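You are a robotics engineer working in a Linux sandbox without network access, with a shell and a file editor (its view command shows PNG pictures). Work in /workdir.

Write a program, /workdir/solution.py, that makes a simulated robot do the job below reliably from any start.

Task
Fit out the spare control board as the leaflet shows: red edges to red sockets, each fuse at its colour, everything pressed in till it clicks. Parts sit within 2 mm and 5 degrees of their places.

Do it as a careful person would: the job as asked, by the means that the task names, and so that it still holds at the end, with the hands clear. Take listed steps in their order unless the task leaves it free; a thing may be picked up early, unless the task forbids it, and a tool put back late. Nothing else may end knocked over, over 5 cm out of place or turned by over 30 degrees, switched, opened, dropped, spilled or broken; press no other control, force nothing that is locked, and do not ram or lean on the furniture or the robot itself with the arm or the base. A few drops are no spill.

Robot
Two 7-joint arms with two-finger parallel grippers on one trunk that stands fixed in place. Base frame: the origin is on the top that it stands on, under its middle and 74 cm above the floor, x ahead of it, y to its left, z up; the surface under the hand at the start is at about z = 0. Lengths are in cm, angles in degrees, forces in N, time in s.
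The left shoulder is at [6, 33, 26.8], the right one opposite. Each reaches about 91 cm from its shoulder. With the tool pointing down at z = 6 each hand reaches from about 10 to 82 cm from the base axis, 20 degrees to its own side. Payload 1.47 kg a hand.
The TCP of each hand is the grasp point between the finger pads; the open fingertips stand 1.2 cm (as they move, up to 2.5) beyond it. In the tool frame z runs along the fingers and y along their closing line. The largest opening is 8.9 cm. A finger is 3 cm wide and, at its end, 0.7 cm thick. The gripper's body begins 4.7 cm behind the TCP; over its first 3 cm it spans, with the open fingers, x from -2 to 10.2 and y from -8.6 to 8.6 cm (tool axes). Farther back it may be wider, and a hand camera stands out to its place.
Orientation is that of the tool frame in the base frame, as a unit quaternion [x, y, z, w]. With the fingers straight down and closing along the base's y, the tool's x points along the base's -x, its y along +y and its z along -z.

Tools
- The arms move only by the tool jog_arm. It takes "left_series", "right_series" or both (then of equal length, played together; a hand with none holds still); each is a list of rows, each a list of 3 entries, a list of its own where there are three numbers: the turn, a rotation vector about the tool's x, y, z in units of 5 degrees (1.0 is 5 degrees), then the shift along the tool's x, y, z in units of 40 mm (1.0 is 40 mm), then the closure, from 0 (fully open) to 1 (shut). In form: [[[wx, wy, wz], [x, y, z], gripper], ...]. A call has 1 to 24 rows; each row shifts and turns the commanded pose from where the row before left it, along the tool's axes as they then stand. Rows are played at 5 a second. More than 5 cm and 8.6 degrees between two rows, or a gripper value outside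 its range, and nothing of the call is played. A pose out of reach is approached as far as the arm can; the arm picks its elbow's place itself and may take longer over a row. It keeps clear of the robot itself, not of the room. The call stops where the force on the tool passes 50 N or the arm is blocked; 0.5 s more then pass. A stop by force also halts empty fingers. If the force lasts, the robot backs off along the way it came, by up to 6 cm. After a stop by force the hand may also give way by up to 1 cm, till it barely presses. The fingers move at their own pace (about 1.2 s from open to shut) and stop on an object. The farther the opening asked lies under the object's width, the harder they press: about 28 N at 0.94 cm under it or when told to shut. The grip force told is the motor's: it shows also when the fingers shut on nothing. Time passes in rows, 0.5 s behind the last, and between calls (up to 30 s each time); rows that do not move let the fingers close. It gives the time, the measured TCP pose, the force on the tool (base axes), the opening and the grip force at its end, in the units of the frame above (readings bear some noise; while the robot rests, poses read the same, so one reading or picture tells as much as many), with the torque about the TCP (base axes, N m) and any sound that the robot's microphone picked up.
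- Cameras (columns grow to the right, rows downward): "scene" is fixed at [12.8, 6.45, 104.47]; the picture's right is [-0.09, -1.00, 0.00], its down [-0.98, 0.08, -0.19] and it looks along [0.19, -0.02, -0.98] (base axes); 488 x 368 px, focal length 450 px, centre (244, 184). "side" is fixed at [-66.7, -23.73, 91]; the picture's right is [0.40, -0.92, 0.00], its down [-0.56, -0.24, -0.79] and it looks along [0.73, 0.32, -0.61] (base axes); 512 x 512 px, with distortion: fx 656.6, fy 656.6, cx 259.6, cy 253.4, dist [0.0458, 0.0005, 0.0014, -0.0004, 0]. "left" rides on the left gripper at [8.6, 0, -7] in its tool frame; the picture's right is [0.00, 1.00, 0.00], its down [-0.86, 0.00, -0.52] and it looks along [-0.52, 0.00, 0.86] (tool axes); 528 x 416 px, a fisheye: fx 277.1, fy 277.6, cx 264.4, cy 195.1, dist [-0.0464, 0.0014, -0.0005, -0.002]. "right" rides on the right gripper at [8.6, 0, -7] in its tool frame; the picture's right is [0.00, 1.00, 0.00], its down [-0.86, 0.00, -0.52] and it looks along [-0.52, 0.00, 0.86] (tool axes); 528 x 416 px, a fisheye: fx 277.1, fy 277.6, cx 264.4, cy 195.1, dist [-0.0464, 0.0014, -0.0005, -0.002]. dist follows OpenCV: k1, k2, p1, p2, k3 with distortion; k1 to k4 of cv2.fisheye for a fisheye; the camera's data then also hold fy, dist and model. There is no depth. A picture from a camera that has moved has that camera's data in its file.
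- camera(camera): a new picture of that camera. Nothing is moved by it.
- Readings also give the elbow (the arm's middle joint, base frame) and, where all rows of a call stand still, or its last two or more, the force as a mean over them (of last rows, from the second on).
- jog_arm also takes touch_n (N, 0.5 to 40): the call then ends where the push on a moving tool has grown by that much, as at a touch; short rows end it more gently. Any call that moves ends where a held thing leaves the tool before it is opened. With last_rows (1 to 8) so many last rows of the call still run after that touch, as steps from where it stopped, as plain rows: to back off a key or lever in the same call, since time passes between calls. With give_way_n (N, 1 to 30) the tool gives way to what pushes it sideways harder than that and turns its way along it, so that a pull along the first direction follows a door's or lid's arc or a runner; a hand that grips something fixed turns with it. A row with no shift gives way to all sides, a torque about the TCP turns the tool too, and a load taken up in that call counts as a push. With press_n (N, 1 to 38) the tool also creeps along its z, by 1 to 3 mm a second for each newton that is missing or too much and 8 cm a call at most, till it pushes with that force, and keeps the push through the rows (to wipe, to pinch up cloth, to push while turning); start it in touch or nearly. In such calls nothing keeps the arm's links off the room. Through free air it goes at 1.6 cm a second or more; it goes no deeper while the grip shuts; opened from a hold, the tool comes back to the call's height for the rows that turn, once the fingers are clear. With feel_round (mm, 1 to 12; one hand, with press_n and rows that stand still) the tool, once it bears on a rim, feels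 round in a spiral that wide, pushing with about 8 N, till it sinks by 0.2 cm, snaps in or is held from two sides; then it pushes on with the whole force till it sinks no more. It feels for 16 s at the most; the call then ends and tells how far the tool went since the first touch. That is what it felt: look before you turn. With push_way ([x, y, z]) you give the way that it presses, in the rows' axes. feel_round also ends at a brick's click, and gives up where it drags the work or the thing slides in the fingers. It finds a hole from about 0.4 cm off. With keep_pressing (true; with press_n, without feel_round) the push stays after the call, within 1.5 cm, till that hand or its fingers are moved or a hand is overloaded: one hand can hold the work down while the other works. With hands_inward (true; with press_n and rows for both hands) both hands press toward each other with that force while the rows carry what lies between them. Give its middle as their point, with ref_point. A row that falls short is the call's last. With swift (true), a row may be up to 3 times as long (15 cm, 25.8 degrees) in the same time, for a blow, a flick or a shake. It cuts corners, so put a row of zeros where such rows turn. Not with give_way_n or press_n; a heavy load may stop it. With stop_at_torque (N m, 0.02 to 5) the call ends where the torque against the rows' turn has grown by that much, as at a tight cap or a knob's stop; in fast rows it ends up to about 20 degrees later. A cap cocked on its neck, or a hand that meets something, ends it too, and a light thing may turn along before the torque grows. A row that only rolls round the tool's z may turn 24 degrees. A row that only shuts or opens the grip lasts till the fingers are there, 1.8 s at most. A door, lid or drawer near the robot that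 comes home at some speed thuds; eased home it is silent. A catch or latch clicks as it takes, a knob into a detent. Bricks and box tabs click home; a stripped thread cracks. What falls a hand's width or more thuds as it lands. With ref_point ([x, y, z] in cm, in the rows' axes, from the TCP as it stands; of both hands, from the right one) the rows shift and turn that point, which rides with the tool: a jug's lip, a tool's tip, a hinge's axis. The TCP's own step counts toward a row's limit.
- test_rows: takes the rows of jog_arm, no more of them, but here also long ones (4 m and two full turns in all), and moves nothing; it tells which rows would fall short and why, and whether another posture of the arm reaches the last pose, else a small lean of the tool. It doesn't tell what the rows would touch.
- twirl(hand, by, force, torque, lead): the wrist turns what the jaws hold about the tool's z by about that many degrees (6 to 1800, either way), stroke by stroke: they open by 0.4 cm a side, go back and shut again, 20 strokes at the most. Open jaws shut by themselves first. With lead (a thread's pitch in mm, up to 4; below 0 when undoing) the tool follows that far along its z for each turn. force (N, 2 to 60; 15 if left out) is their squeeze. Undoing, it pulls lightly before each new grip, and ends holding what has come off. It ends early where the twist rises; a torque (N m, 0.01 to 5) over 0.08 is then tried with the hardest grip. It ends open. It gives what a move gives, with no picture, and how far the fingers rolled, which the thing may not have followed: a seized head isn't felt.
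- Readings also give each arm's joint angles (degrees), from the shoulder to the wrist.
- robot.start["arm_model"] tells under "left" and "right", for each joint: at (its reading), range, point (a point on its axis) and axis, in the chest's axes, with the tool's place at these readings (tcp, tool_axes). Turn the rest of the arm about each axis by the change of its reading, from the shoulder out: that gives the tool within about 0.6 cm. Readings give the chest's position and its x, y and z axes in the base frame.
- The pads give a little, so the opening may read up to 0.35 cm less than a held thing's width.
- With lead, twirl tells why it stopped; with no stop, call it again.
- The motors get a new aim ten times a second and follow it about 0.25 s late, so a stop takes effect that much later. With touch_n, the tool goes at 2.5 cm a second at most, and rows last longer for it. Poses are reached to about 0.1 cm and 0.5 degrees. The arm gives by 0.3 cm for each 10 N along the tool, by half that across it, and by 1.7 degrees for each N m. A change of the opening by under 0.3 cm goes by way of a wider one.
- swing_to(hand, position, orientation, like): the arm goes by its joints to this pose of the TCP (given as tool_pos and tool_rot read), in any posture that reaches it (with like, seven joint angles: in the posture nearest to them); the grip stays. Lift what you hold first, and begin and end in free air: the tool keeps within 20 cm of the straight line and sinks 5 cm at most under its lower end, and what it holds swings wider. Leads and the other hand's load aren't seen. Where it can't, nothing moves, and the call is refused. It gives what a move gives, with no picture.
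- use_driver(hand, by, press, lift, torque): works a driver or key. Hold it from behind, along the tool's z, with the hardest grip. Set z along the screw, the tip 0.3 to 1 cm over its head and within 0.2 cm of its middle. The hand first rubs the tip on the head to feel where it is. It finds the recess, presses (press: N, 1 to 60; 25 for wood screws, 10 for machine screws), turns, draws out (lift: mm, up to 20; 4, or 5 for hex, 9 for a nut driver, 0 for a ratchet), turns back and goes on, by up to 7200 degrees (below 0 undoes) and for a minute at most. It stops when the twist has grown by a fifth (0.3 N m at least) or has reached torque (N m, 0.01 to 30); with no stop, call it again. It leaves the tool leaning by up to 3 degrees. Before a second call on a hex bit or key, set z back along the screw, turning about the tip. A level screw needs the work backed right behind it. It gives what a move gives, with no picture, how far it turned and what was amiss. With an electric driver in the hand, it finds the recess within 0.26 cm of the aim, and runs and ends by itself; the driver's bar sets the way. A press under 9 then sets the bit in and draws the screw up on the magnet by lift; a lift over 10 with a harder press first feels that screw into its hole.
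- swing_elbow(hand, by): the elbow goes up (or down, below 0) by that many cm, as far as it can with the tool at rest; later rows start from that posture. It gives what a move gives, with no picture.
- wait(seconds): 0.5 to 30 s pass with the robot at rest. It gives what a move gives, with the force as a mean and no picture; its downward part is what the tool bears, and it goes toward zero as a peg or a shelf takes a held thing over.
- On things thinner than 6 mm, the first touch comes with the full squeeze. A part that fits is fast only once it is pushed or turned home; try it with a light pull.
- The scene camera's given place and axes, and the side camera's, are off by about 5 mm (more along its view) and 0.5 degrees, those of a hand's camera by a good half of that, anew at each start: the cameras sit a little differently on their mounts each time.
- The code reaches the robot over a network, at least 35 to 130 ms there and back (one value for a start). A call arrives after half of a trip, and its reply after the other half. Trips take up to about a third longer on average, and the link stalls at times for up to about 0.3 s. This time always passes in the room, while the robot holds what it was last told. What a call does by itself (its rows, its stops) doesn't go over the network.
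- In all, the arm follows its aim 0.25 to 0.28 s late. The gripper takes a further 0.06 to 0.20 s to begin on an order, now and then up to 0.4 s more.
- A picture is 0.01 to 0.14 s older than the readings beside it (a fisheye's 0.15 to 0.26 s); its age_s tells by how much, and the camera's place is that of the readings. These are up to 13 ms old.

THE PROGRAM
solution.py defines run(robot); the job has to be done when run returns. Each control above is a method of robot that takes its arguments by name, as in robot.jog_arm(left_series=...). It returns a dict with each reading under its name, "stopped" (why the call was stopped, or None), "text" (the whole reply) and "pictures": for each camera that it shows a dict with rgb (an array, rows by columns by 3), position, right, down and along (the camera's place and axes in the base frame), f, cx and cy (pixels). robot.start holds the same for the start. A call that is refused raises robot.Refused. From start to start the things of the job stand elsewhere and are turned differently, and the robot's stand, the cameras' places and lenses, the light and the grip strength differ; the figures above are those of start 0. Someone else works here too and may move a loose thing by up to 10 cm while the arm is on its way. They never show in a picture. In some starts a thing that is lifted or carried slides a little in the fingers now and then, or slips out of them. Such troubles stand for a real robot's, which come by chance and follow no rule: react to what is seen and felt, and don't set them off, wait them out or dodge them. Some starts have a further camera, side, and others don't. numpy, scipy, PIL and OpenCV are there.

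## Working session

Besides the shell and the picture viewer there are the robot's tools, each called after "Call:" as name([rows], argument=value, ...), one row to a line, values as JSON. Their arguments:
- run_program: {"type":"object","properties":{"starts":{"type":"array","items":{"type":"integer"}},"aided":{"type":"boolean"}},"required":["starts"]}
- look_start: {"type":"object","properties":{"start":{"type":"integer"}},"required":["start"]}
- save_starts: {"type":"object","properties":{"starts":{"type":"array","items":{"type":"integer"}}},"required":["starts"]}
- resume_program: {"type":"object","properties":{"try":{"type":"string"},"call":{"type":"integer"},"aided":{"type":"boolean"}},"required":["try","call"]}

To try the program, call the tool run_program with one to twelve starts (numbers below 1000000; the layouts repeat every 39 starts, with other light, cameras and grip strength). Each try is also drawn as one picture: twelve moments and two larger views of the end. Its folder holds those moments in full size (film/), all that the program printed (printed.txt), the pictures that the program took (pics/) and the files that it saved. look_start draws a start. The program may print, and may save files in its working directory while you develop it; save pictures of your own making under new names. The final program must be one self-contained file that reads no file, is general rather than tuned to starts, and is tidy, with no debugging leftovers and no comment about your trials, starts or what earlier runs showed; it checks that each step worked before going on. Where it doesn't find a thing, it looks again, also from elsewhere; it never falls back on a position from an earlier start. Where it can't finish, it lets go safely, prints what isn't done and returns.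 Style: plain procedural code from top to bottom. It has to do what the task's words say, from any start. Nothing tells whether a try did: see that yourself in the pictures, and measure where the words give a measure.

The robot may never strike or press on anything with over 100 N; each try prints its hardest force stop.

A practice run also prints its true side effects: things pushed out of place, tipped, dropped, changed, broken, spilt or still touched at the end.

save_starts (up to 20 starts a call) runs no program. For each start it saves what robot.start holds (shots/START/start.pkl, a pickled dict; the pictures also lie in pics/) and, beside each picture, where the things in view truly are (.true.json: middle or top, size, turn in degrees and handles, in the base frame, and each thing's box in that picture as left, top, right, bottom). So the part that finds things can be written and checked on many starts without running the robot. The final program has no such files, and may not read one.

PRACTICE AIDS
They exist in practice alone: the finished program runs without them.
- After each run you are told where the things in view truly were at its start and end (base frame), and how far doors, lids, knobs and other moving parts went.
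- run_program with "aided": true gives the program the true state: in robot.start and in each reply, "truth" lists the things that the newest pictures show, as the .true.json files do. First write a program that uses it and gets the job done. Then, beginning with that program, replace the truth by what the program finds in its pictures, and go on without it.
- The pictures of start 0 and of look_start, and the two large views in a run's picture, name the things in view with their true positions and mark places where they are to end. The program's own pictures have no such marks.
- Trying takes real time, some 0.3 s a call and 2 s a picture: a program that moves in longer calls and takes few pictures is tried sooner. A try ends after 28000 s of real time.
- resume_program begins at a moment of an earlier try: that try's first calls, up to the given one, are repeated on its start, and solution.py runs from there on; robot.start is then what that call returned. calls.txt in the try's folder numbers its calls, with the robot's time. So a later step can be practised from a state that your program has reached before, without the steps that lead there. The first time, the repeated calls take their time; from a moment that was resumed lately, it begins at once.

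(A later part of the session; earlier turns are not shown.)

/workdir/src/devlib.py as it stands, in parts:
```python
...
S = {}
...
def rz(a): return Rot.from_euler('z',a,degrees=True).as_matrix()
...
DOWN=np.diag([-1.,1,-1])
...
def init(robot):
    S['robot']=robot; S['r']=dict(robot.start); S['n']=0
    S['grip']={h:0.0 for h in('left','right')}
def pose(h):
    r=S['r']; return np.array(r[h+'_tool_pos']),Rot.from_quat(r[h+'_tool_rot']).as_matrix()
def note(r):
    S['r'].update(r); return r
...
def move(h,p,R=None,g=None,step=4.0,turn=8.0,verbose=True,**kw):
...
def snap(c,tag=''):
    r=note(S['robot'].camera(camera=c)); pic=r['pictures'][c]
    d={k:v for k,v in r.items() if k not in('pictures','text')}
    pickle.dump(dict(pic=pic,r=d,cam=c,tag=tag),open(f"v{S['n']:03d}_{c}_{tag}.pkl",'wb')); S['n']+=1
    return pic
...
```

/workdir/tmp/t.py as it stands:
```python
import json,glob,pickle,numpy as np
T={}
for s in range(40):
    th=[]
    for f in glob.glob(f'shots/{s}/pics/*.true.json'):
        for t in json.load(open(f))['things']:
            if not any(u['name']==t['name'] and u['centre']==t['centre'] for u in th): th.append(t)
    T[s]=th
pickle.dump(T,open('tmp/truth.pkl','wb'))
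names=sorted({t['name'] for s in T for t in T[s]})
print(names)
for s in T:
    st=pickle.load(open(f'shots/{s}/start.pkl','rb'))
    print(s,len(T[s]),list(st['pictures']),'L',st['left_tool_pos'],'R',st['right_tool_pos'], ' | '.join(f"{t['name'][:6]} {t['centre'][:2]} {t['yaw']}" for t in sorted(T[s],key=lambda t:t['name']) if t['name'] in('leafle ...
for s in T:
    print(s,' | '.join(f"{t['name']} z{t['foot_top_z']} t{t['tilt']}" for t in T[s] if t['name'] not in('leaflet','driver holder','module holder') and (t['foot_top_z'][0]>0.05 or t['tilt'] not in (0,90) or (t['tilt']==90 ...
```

Call:
run_program(starts=[0], aided=true)

```text
start 0: the program ran to its end; ended at 35 s after 43 calls; force stops 0; side effects: none; picture: runs/003_start0/film.png
truly, at the start (base frame, cm): axis driver middle [43.5, 8.3, 1.1], turned -58.0 degrees; axis driver middle [45.8, 23.6, 1.7], turned 96.0 degrees; axis driver middle [39.4, 32.9, 1.1], turned -125.0 degrees; axis driver middle [22.0, 18.4, 1.1], turned 117.0 degrees; extruder driver middle [56.2, 22.2, 1.1], turned -82.0 degrees; blade fuse middle [23.9, -17.9, 0.3], turned -15.0 degrees; blade fuse middle [20.1, -19.7, 0.3], turned -130.0 degrees; blade fuse middle [21.9, -5.1, 0.7], turned 121.0 degrees; host module middle [37.6, -0.4, 1.0], turned 65.0 degrees; radio module middle [19.8, 25.8, 0.7], turned 1.0 degrees; terminal block middle [29.8, -5.8, 1.1], turned -139.0 degrees; fan bridge middle [30.7, 37.0, 2.0], turned -116.0 degrees; driver holder middle [51.3, 30.1, 0.7], turned -135.0 degrees; leaflet middle [56.1, -5.2, 13.3], turned -135.0 degrees; module holder middle [20.0, 0.9, 0.7], turned -142.0 degrees
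truly, at the end (base frame, cm): axis driver middle [43.5, 8.3, 1.1], turned -58.0 degrees; axis driver middle [45.8, 23.6, 1.7], turned 96.0 degrees; axis driver middle [39.4, 32.9, 1.1], turned -125.0 degrees; axis driver middle [22.0, 18.4, 1.1], turned 117.0 degrees; extruder driver middle [56.2, 22.2, 1.1], turned -82.0 degrees; blade fuse middle [23.9, -17.9, 0.3], turned -15.0 degrees; blade fuse middle [20.1, -19.7, 0.3], turned -130.0 degrees; blade fuse middle [21.9, -5.1, 0.7], turned 121.0 degrees; host module middle [37.6, -0.4, 1.0], turned 65.0 degrees; radio module middle [19.8, 25.8, 0.7], turned 1.0 degrees; terminal block middle [29.8, -5.8, 1.1], turned -139.0 degrees; fan bridge middle [30.7, 37.0, 2.0], turned -116.0 degrees; leaflet middle [56.1, -5.2, 13.3], turned -135.0 degrees; module holder middle [20.0, 0.9, 0.7], turned -142.0 degrees; driver holder middle [51.3, 30.1, 0.7], turned -135.0 degrees
ve [45.999 12.022  6.   ] err [-0.059 -0.022 -0.05 ] [ 0.     0.    -0.028] stop None F [1.2, -0.7, -0.3] gap 8.91 q [84.0, 23.1, -56.2, 130.9, 30.6, 39.9, 140.7] t 14.7 []
left move [36.1  14.85 15.  ] err [-0.01  0.04  0.2 ] [-0.193 -0.168  0.227] stop None F [0.4, 0.1, 0.0] gap 8.91 q [58.6, -19.2, -27.3, 147.7, -11.3, 49.7, 175.1] t 16.3 []
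left move [67.262  4.852 25.405] err [ 0.118 -0.222 -0.135] [ 0.276  0.186 -0.154] stop None F [0.4, -0.7, 0.8] gap 8.91 q [46.3, 27.3, -30.2, 87.4, 30.1, 49.8, 140.4] t 18.7 []
left move [60.191 -2.22  25.405] err [ 0.049  0.22  -0.175] [ 0.103 -0.107  0.08 ] stop None F [-0.8, 0.1, 0.4] gap 8.91 q [58.6, 19.8, -31.0, 98.6, 23.1, 42.7, 152.3] t 20.7 []
left move [53.12  -9.291 25.405] err [-0.22  -0.159  0.235] [-0.156 -0.147  0.002] stop None F [-0.1, 0.8, -0.5] gap 8.91 q [69.5, 16.3, -30.6, 102.8, 15.1, 39.8, 167.0] t 22.1 []
left move [ 46.048 -16.362  25.405] err [ 0.042 -0.128 -0.175] [-0.082 -0.03  -0.067] stop None F [-0.3, -0.6, -1.0] gap 8.91 q [89.8, 20.2, -43.0, 101.8, 17.3, 40.0, 175.4] t 23.5 []
left move [ 42.392 -12.706  18.038] err [-0.142  0.016 -0.028] [-0.036  0.436 -0.022] stop None F [-0.8, 0.2, 0.8] gap 8.91 q [99.5, 16.6, -48.8, 120.0, 20.4, 26.4, 173.1] t 24.8 []
left move [49.463 -5.635 18.038] err [ 0.197 -0.205  0.052] [-0.156 -0.147  0.002] stop None F [0.6, -0.5, 0.0] gap 8.91 q [86.4, 15.9, -46.2, 119.7, 26.8, 27.1, 157.2] t 26.1 []
left move [56.535  1.437 18.038] err [-0.235  0.233  0.002] [-0.091 -0.052 -0.11 ] stop None F [0.6, -0.6, 0.4] gap 8.91 q [72.4, 17.6, -43.5, 116.4, 34.4, 31.1, 140.9] t 27.3 []
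left move [63.606  8.508 18.038] err [0.044 0.172 0.002] [ 0.065  0.031 -0.055] stop None F [0.4, -0.6, -0.7] gap 8.91 q [56.9, 24.7, -40.5, 106.1, 41.8, 38.9, 127.5] t 28.6 []
left move [60.762 11.351 12.309] err [0.088 0.169 0.151] [0.133 0.028 0.217] stop None F [-0.3, -0.1, -0.5] gap 8.91 q [56.8, 23.9, -38.9, 116.4, 50.1, 30.8, 117.6] t 30.4 []
left move [53.691  4.28  12.309] err [-0.021 -0.11  -0.119] [ 0.215 -0.006  0.343] stop None F [-0.4, -0.2, -0.3] gap 8.91 q [70.9, 18.0, -39.7, 125.8, 44.2, 21.9, 131.5] t 31.7 []
left move [46.62  -2.791 12.309] err [ 0.04   0.111 -0.029] [ 0.138 -0.147 -0.17 ] stop None F [0.5, -0.4, -0.3] gap 8.91 q [85.7, 15.1, -42.5, 130.9, 35.1, 16.6, 149.3] t 33.0 []
left move [39.549 -9.862 12.309] err [-0.069 -0.118  0.041] [-0.445 -0.027 -0.167] stop None F [0.0, -0.3, 0.4] gap 8.91 q [103.5, 17.6, -48.8, 130.6, 30.6, 15.7, 165.6] t 35.0 []
```

```bash
cd /workdir; ls runs/003_start0 runs/003_start0/pics | head -70; head -c 2500 runs/003_start0/printed.txt; head -5 runs/003_start0/calls.txt; cat > tmp/mont.py <<'E'
import sys,glob,pickle,numpy as np,cv2
# usage: mont.py out cols scale rot crop(x0,y0,x1,y1|-) files...
out,cols,sc,rot,crop=sys.argv[1],int(sys.argv[2]),float(sys.argv[3]),int(sys.argv[4]),sys.argv[5]
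ims=[]
for f in sys.argv[6:]:
    im=pickle.load(open(f,'rb'))['pic']['rgb'][:,:,::-1] if f.endswith('pkl') else cv2.imread(f)
    if crop!='-':
        x0,y0,x1,y1=map(int,crop.split(',')); im=im[y0:y1,x0:x1]
    if rot: im=im[::-1,::-1]
    ims.append(cv2.resize(np.ascontiguousarray(im),None,fx=sc,fy=sc,interpolation=cv2.INTER_CUBIC))
h=max(i.shape[0] for i in ims);w=max(i.shape[1] for i in ims)
W=np.zeros((h*((len(ims)+cols-1)//cols),w*cols,3),np.uint8)
for k,i in enumerate(ims): W[k//cols*h:k//cols*h+i.shape[0],k%cols*w:k%cols*w+i.shape[1]]=i
cv2.imwrite(out,W)
E
```

```text
runs/003_start0:
calls.txt
film
film.png
pics
printed.txt
solution.py
v000_left_b0.pkl
v001_left_b1.pkl
v002_left_b2.pkl
v003_left_b2.pkl
v004_left_b2.pkl
v005_left_b3.pkl
v006_left_b3.pkl
v007_left_b3.pkl
v008_left_leaf.pkl
v009_left_leaf.pkl
v010_left_leaf.pkl
v011_left_leaf.pkl
v012_left_leaf.pkl
v013_left_leaf.pkl
v014_left_leaf.pkl
v015_left_leaf.pkl
v016_left_leaf.pkl
v017_left_leaf.pkl
v018_left_leaf.pkl
v019_left_leaf.pkl
v020_scene_.pkl

runs/003_start0/pics:
000_left.json
000_left.png
000_right.json
000_right.png
000_scene.json
000_scene.png
000_side.json
000_side.png
003_left.json
003_left.png
006_left.json
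006_left.png
008_left.json
008_left.png
010_left.json
010_left.png
012_left.json
012_left.png
015_left.json
015_left.png
017_left.json
017_left.png
019_left.json
019_left.png
023_left.json
023_left.png
025_left.json
025_left.png
027_left.json
027_left.png
029_left.json
029_left.png
032_left.json
032_left.png
034_left.json
034_left.png
036_left.json
036_left.png
038_left.json
038_left.png
['Refused', 'start']
right move [ 30. -25.  32.] err [-0.3  -0.12 -0.08] [ 0.115  0.    -0.115] stop None F [-0.4, -0.2, 0.1] gap 8.89 q [30.7, -46.4, -8.0, 139.3, -5.7, 86.8, -154.5] t 1.9 []
clock: 1.9
left_tool_pos: [43.63, 40.44, 25.78]
left_tool_rot: [0.0, 1.0, 0.0, 0.0]
left_wrist_force: [0.2, -0.7, -0.4]
left_torque: [0.01, 0.03, -0.02]
left_finger_gap: 8.91
left_grip_force: 0.0
left_joint angles: [-46.5, -20.9, 31.1, 129.8, 11.4, 68.8, 158.8]
left_elbow: [3.68, 26.53, 55.88]
right_tool_pos: [29.7, -25.12, 31.92]
right_tool_rot: [0.001, 1.0, 0.001, 0.0]
right_wrist_force: [-0.4, -0.2, 0.1]
right_torque: [0.02, -0.01, -0.01]
right_finger_gap: 8.89
right_grip_force: 0.0
right_joint angles: [30.7, -46.4, -8.0, 139.3, -5.7, 86.8, -154.5]
right_elbow: [-8.8, -42.45, 50.91]
right joints allow a turn about the tool's z of: [290.0, -110.0]
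chest position: [-0.0, 0.01, 26.8]
chest axes: [[1.0, -0.0001, 0.0], [0.0001, 1.0, 0.0], [0.0, 0.0, 1.0]]
dict_keys(['stopped', 'text', 'clock', 'left_tool_pos', 'left_tool_rot', 'left_wrist_force', 'left_torque', 'left_finger_gap', 'left_grip_force', 'left_joint angles', 'left_elbow', 'right_tool_pos', 'right_tool_rot', 'right_wrist_force', 'right_torque', 'right_finger_gap', 'right_grip_force', 'right_joint angles', 'right_elbow', "right joints allow a turn about the tool's z of", 'chest position', 'chest axes', 'truth', 'pictures'])
left move [36.1  14.85 22.  ] err [0.1  0.02 0.05] [-0.044 -0.106  0.078] stop None F [0.1, -1.2, -0.4] gap 8.91 q [-19.6, -32.4, 44.4, 139.3, 24.0, 66.9, 145.2] t 3.9 []
left move [36.1  14.85 10.  ] err [-0.1   0.21 -0.12] [ 0.026  0.361 -0.028] stop None F [0.0, 0.4, -0.1] gap 8.91 q [-25.1, -17.7, 57.5, 150.6, 22.8, 41.7, 148.7] t 5.4 []
left move [41.757 16.264  6.   ] err [0.083 0.036 0.03 ] [-0.106  0.044 -0.284] stop None F [-0.3, -0.1, 0.5] gap 8.91 q [-39.2, 8.9, 62.9, 143.8, -14.6, 33.0, 170.5] t 6.5 []
left move [38.221 12.729  6.   ] err [-0.151 -0.079 -0.08 ] [ 0.106 -0.044  0.439] stop None F [-0.4, -0.1, -0.6] gap 8.91 q [-36.1, 4.3, 67.7, 147.3, -7.8, 31.3, 173.7] t 7.5 []
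left move [34.686  9.193  6.   ] err [ 0.184 -0.013  0.02 ] [-0.044 -0.106 -0.134] stop None F [0.1, 0.1, -0.3] gap 8.91 q [-9.3, 0.8, 48.8, 148.5, -1.3, 30.9, 175.4] t 8.7 []
left move [38.928  4.951  6.   ] err [-0.018 -0.051 -0.12 ] [ 0.106 -0.044 -0.178] stop None F [-1.0, 0.1, 0.4] gap 8.91 q [99.9, 19.6, -58.5, 135.1, 27.7, 37.7, 155.2] t 12.6 []
left move [42.464  8.486  6.   ] err [-0.114 -0.076  1 1.9 s jog_arm
2 3.9 s jog_arm
3 4.0 s camera
4 5.4 s jog_arm
5 5.5 s camera
```

```bash
cd /workdir; R=runs/003_start0; python3 tmp/mont.py tmp/a.png 2 2.4 1 60,0,470,330 $R/v008* $R/v009* $R/v010* $R/v011*; python3 tmp/mont.py tmp/b.png 2 2.4 1 60,0,470,330 $R/v015* $R/v014* $R/v013* $R/v012*;  python3 tmp/mont.py tmp/c.png 2 2.4 1 60,0,470,330 $R/v002* $R/v004* $R/v007* $R/v005*
```

```text
(no output)
```

View /workdir/tmp/a.png

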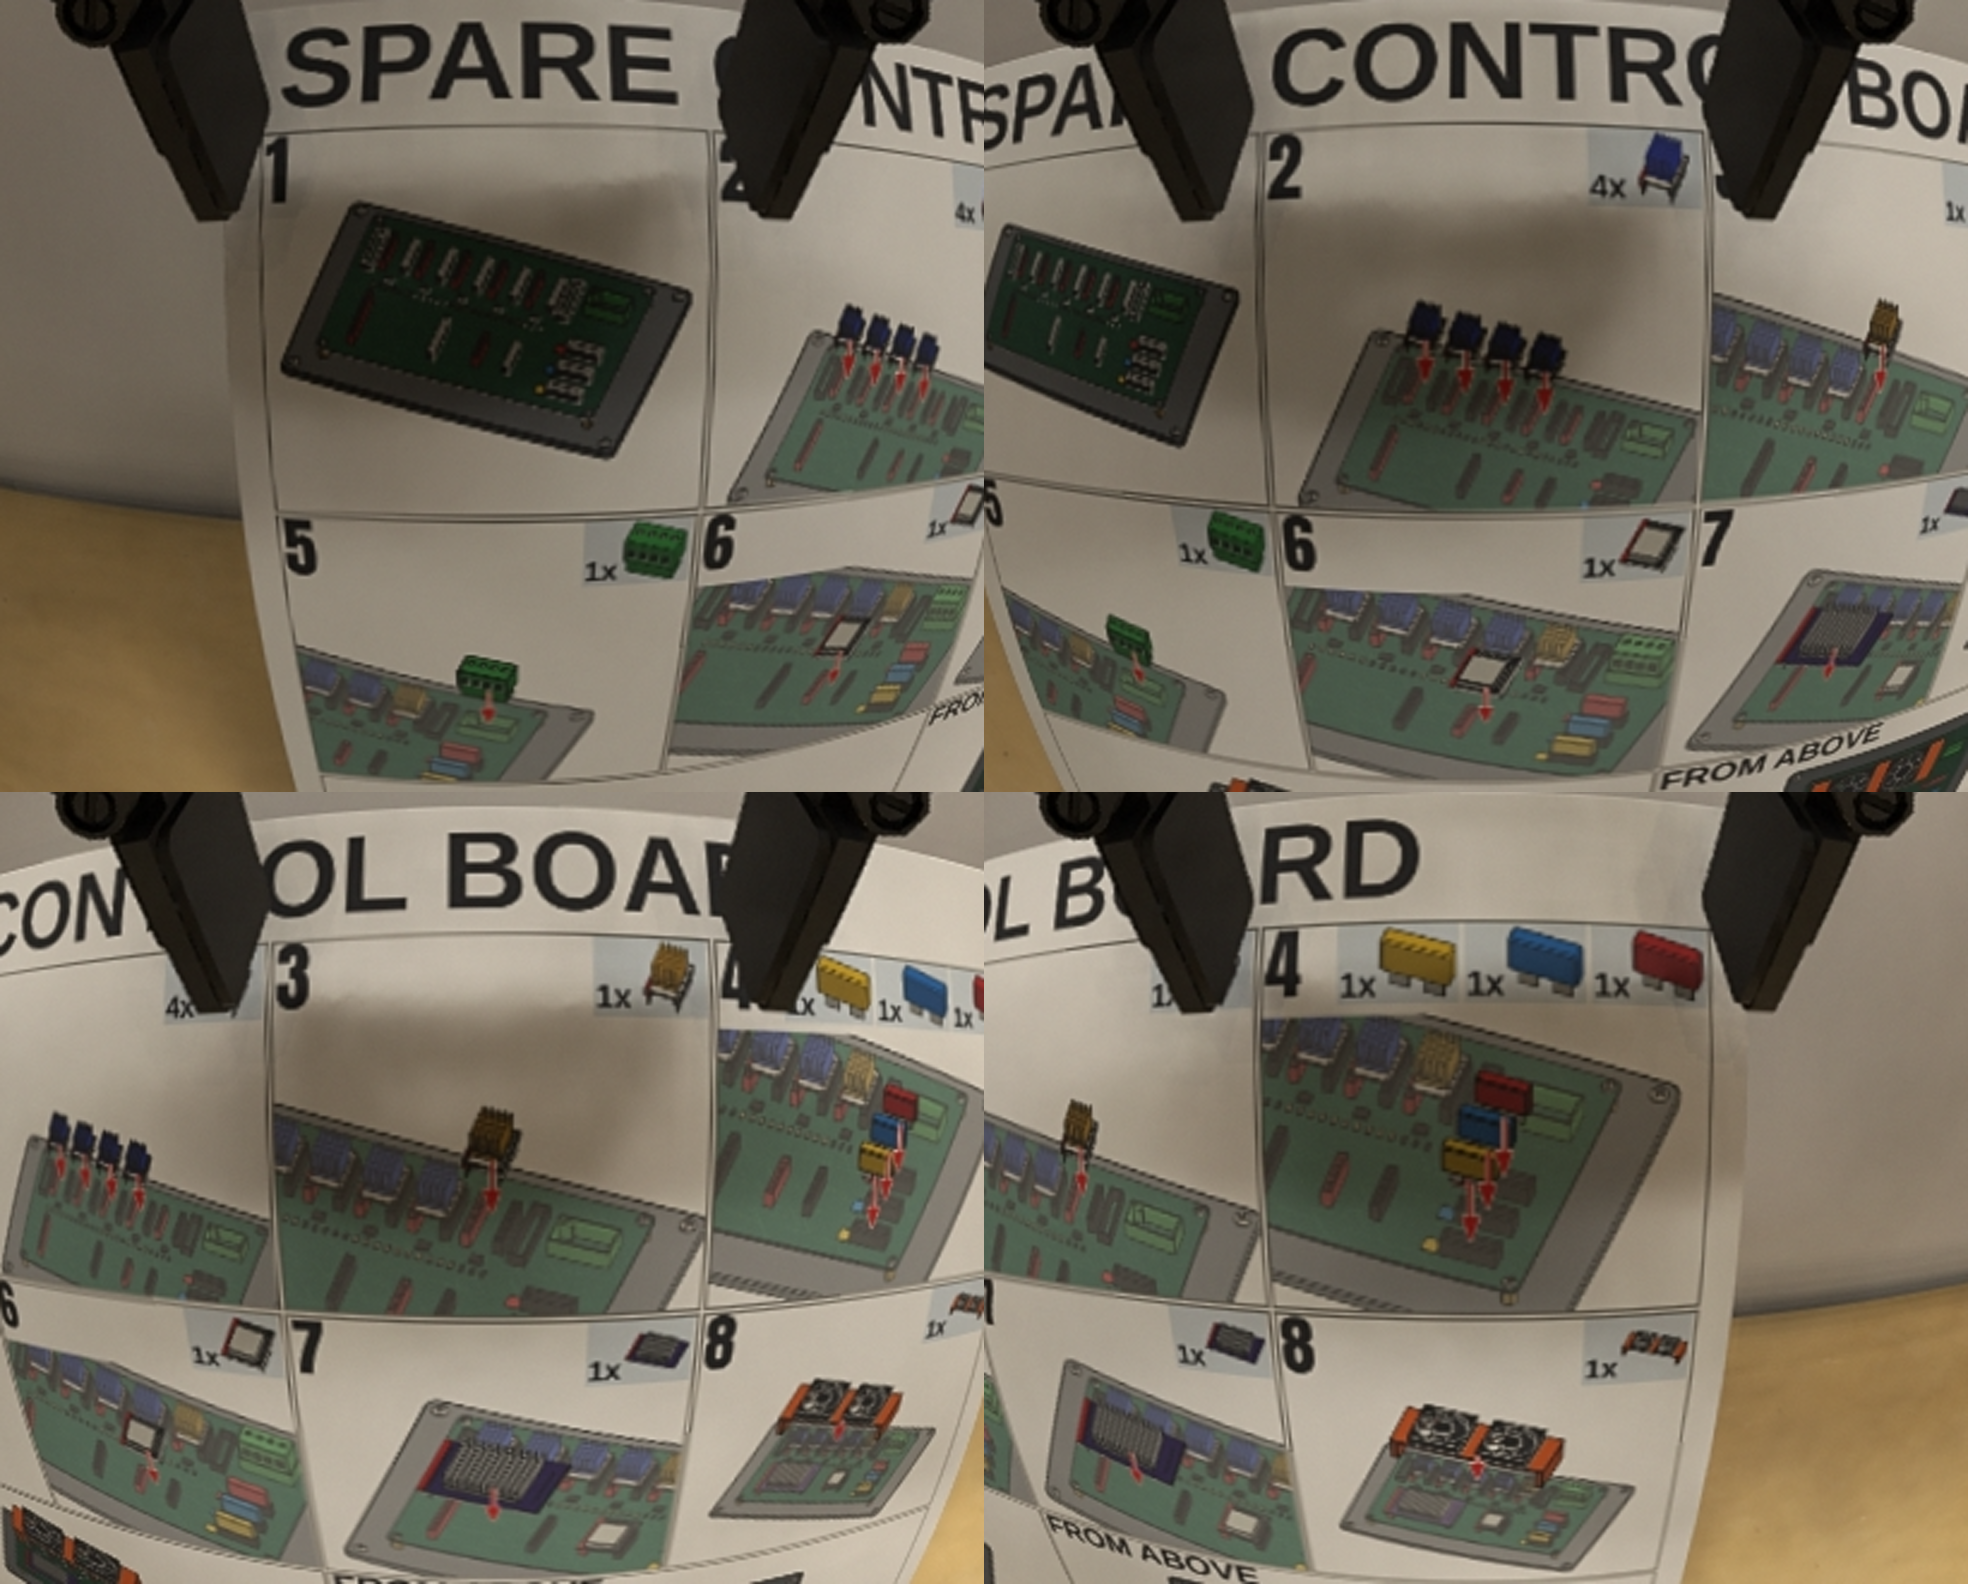

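View /workdir/tmp/b.png

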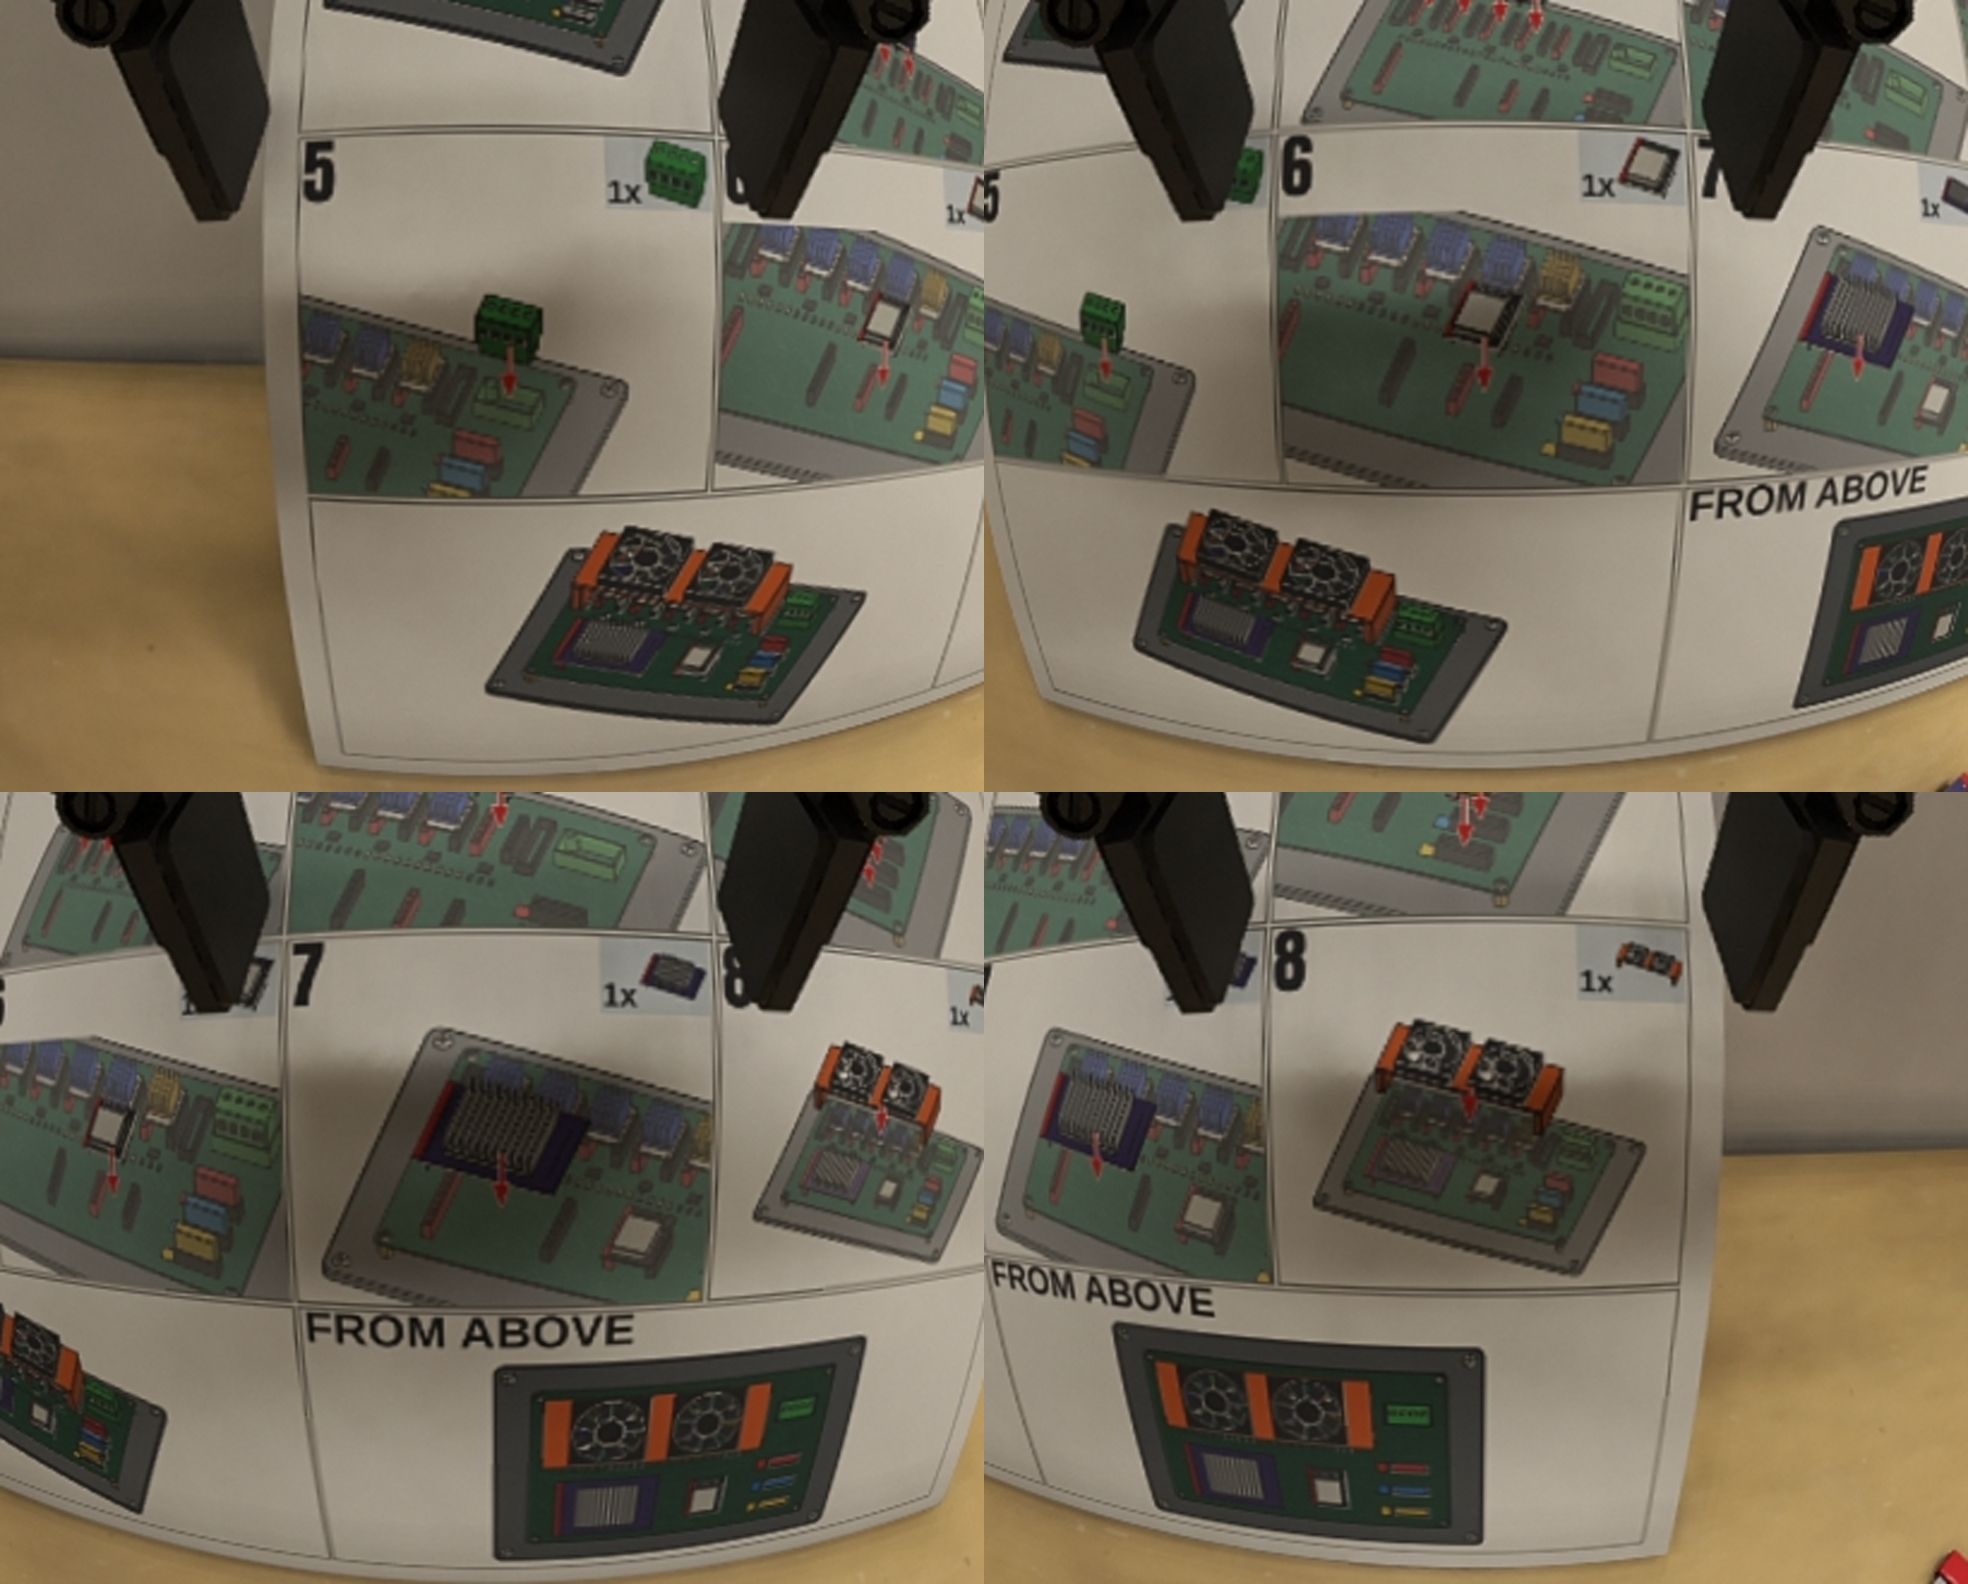

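View /workdir/tmp/c.png

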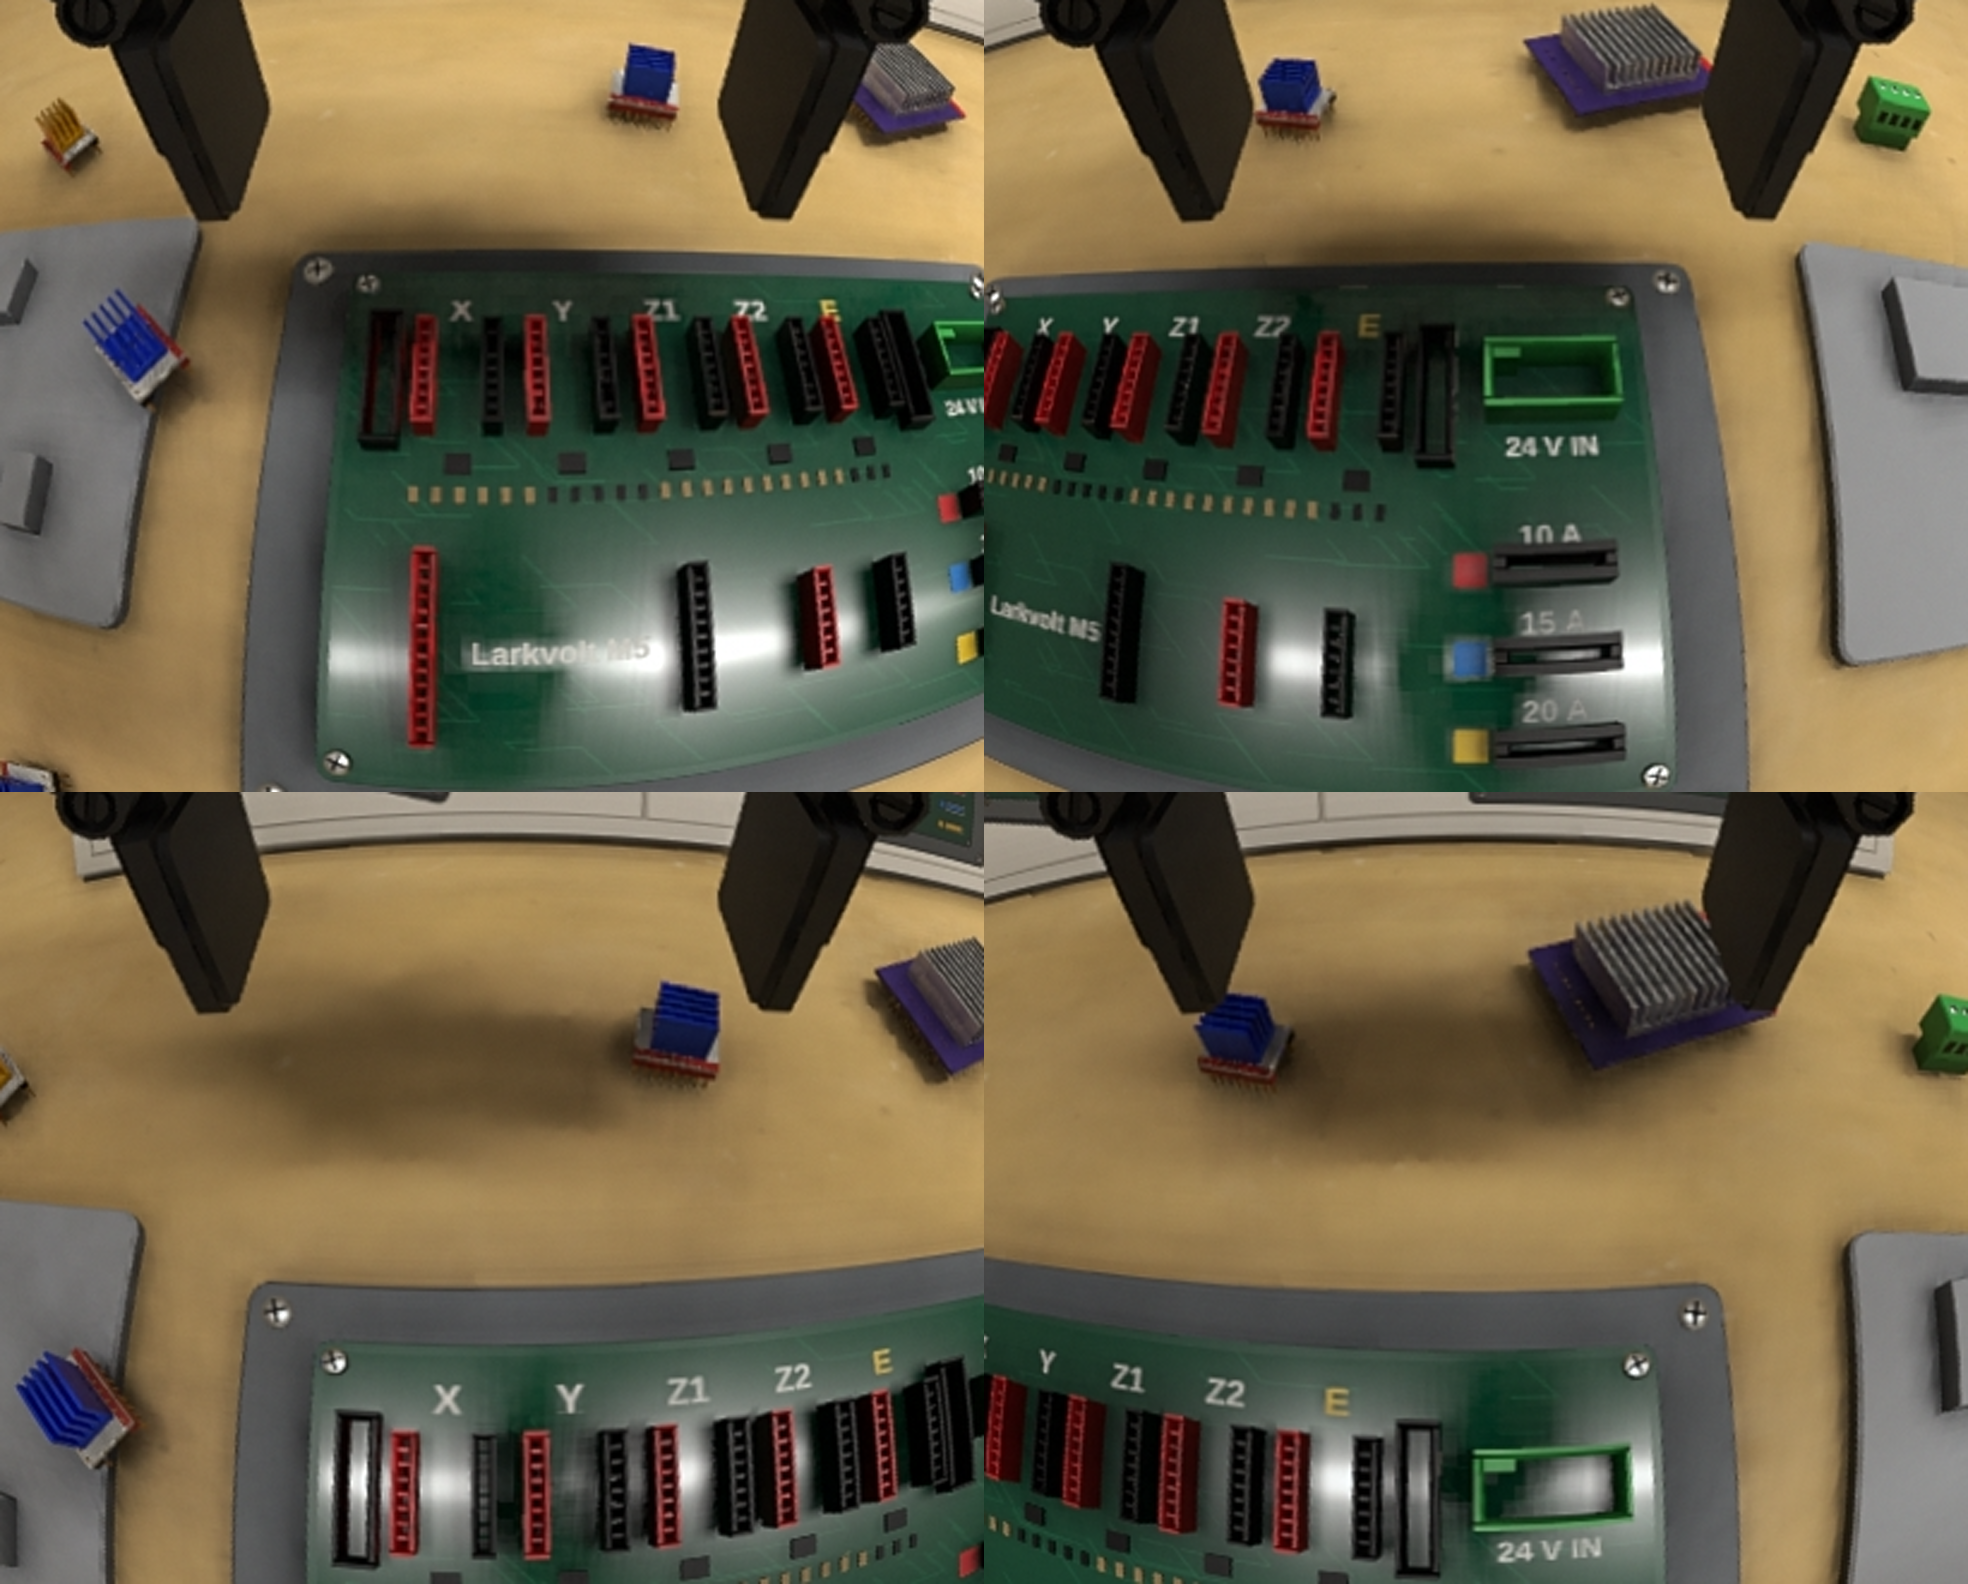

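```bash
cd /workdir
cat >> src/devlib.py <<'E'
def quat(R): return list(map(float,Rot.from_matrix(R).as_quat()))
def swing(h,p,R,like=None):
    kw={} if like is None else dict(like=list(map(float,like)))
    try:
        r=note(S['robot'].swing_to(hand=h,position=list(map(float,p)),orientation=quat(R),**kw))
    except S['robot'].Refused as e:
        print('swing refused',e); return None
    p1,R1=pose(h)
    print(h,'swing',np.array(p),'err',p1-p,Rot.from_matrix(R1@R.T).as_rotvec(degrees=True),r['stopped'],'q',r[h+'_joint angles'],'t',r['clock'])
    return r
def grip(h,g):
    S['grip'][h]=g
    r=note(S['robot'].jog_arm(**{h+'_series':[[[0,0,0],[0,0,0],g]]}))
    print(h,'grip',g,'gap',r[h+'_finger_gap'],'force',r[h+'_grip_force'],'t',r['clock'],r[h+'_tool_pos'])
    return r
def test(h,p,R):
    p0,R0=pose(h)
    w=Rot.from_matrix(R0.T@R).as_rotvec(degrees=True)
    r=S['robot'].test_rows(**{h+'_series':[[list(map(float,w/5)),list(map(float,R0.T@(p-p0)/4)),0]]})
    return r
E
cat > src/e2.py <<'E'
def run(robot):
    init(robot); t0=time.time()
    move('right',[30,-25,32],DOWN)
    h='left'
    B=np.array([36.1,14.85,0])
    R=rz(-20)@DOWN
    move(h,B+[0,0,8],R); snap(h,'m')
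    r=test(h,B+[0,0,8],rz(170)@R); print(r)
    r=test(h,B+[90,0,8],R); print(r['text'])
    for d in [(0,0,0),(0,0,0),(.05,0,0),(.05,0,0),(.05,0,0),(-.05,0,0),(-.05,0,0),(-.05,0,0),(0,.02,0),(0,.02,0),(0,.02,0),(0,0,.1),(0,0,-.1),(1,0,0),(-1,0,0),(0,1,0),(0,-1,0),(0,0,-1),(0,0,1)]:
        p0,R0=pose(h)
        r=note(robot.jog_arm(left_series=[[[0,0,0],[x/4 for x in d],0]]))
        p1,R1=pose(h)
        print(d,R0.T@(p1-p0),p1,r['left_tool_rot'],r['clock'])
        if abs(sum(d))==1: snap(h,'m')
    r=note(robot.wait(seconds=1)); print(r['left_tool_pos'])
    print('time',time.time()-t0)
    for g in (.25,.5,.7,.8,.9,1.0,0):
        grip(h,g); snap(h,f'g{g}')
    # look at the right fingers
    move(h,[28,12,22],rz(90)@DOWN)
    pl,Rl=pose(h)
    z=-Rl[:,0]; 
    for k,y in enumerate((np.array([0,0,1.]),np.array([1.,0,0]))):
        Rr=np.column_stack([np.cross(y,z),y,z]); 
        if Rr[0,0]>0.5 or Rr[2,0]<-.5: Rr=Rr@rz(180)
        q=pl+Rl@np.array([8,0,5.])
        if k==0: swing('right',q-z*10,Rr)
        else: move('right',q-z*10,Rr)
        move('right',q,Rr)
        for g in (0,.5,.78,.95,1):
            grip('right',g); snap(h,f'f{k}_{g}')
        move('right',q-z*10)
    snap('scene')
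    print('time',time.time()-t0)
E
cat src/devlib.py src/e2.py > solution.py
```

```text
(no output)
```

Call:
run_program(starts=[0])

```text
start 0: the program ran to its end; ended at 59 s after 73 calls; force stops 0; side effects: none; picture: runs/004_start0/film.png
truly, at the start (base frame, cm): axis driver middle [43.5, 8.3, 1.1], turned -58.0 degrees; axis driver middle [45.8, 23.6, 1.7], turned 96.0 degrees; axis driver middle [39.4, 32.9, 1.1], turned -125.0 degrees; axis driver middle [22.0, 18.4, 1.1], turned 117.0 degrees; extruder driver middle [56.2, 22.2, 1.1], turned -82.0 degrees; blade fuse middle [23.9, -17.9, 0.3], turned -15.0 degrees; blade fuse middle [20.1, -19.7, 0.3], turned -130.0 degrees; blade fuse middle [21.9, -5.1, 0.7], turned 121.0 degrees; host module middle [37.6, -0.4, 1.0], turned 65.0 degrees; radio module middle [19.8, 25.8, 0.7], turned 1.0 degrees; terminal block middle [29.8, -5.8, 1.1], turned -139.0 degrees; fan bridge middle [30.7, 37.0, 2.0], turned -116.0 degrees; driver holder middle [51.3, 30.1, 0.7], turned -135.0 degrees; leaflet middle [56.1, -5.2, 13.3], turned -135.0 degrees; module holder middle [20.0, 0.9, 0.7], turned -142.0 degrees
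truly, at the end (base frame, cm): axis driver middle [43.5, 8.3, 1.1], turned -58.0 degrees; axis driver middle [45.8, 23.6, 1.7], turned 96.0 degrees; axis driver middle [39.4, 32.9, 1.1], turned -125.0 degrees; axis driver middle [22.0, 18.4, 1.1], turned 117.0 degrees; extruder driver middle [56.2, 22.2, 1.1], turned -82.0 degrees; blade fuse middle [23.9, -17.9, 0.3], turned -15.0 degrees; blade fuse middle [20.1, -19.7, 0.3], turned -130.0 degrees; blade fuse middle [21.9, -5.1, 0.7], turned 121.0 degrees; host module middle [37.6, -0.4, 1.0], turned 65.0 degrees; radio module middle [19.8, 25.8, 0.7], turned 1.0 degrees; terminal block middle [29.8, -5.8, 1.1], turned -139.0 degrees; fan bridge middle [30.7, 37.0, 2.0], turned -116.0 degrees; module holder middle [20.0, 0.9, 0.7], turned -142.0 degrees; driver holder middle [51.3, 30.1, 0.7], turned -135.0 degrees; leaflet middle [56.1, -5.2, 13.3], turned -135.0 degrees
 gap 4.48 force 0.0 t 24.6 [36.14, 15.01, 7.85]
left grip 0.7 gap 2.67 force 0.1 t 25.9 [36.14, 15.02, 7.84]
left grip 0.8 gap 1.79 force 0.1 t 27.0 [36.14, 15.01, 7.84]
left grip 0.9 gap 0.81 force 0.0 t 28.2 [36.11, 15.03, 7.86]
left grip 1.0 gap 0.02 force 22.5 t 29.3 [36.11, 15.03, 7.86]
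left grip 0 gap 8.88 force 0.1 t 31.4 [36.11, 15.03, 7.85]
left move [28. 12. 22.] err [ 5.7   2.06 -9.89] [  0.087  -0.262 -76.446] stop None F [0.1, -0.3, 0.1] gap 8.88 q [-50.0, -78.6, 72.7, 146.3, 69.5, 89.7, 175.5] t 33.0 []
swing refused it found no way there; nothing moved
right move [25.944 12.178  7.08 ] err [  3.686 -37.368  24.84 ] [-75.261  59.518  58.719] stop stopped in row 1 (right hand): the arm was blocked (forearm on something outside); the commanded pose is now the measured one F [-0.2, -0.6, 0.1] gap 8.89 q [72.5, -58.2, -30.8, 137.5, -26.2, 96.2, -127.6] t 35.5 []
right grip 0 gap 8.89 force 0.0 t 37.1 [29.53, -25.27, 31.92]
right grip 0.5 gap 4.47 force 0.1 t 38.8 [29.52, -25.27, 31.91]
right grip 0.78 gap 1.98 force 0.1 t 40.0 [29.52, -25.27, 31.91]
right grip 0.95 gap 0.38 force 0.0 t 41.3 [29.52, -25.27, 31.9]
right grip 1 gap 0.0 force 22.5 t 42.7 [29.52, -25.27, 31.9]
right move [16.222  9.834  7.043] err [ 2.538 -6.944  4.837] [-0.115  0.    -0.   ] stop None F [0.2, -0.6, 0.9] gap 0.0 q [96.2, -7.6, -25.7, 144.2, -5.2, 43.1, -105.2] t 45.4 []
right move [16.222  9.834  7.043] err [ 1.728 -4.204  2.597] [-56.881 -27.096  55.522] stop stopped in row 10 (right hand): the arm was blocked (forearm on something outside); the commanded pose is now the measured one F [0.8, -0.6, -0.2] gap 0.0 q [155.6, -43.5, -84.8, 166.6, 38.5, -29.9, -121.7] t 48.7 []
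right move [25.944 12.178  7.08 ] err [-7.434 -6.328  2.55 ] [-55.957 -26.828  53.663] stop stopped in row 2 (right hand): the arm was blocked (forearm on something outside); the commanded pose is now the measured one F [-1.5, -0.2, -0.4] gap 0.0 q [156.6, -42.9, -88.1, 167.3, 31.2, -31.9, -115.6] t 50.4 []
right grip 0 gap 8.87 force 0.1 t 52.4 [18.51, 5.84, 9.61]
right grip 0.5 gap 4.41 force 0.1 t 54.1 [18.5, 5.84, 9.61]
right grip 0.78 gap 1.92 force 0.1 t 55.3 [18.5, 5.84, 9.6]
right grip 0.95 gap 0.42 force 0.1 t 56.6 [18.5, 5.84, 9.6]
right grip 1 gap 0.0 force 23.0 t 57.7 [18.5, 5.84, 9.6]
right move [16.222  9.834  7.043] err [ 0.208 -0.324  0.207] [-0.021 -0.058  0.138] stop None F [0.2, 0.4, 0.2] gap 0.0 q [175.3, -56.9, -97.5, 159.4, 38.6, -45.3, -126.5] t 58.8 []
time 79.05194997787476
```

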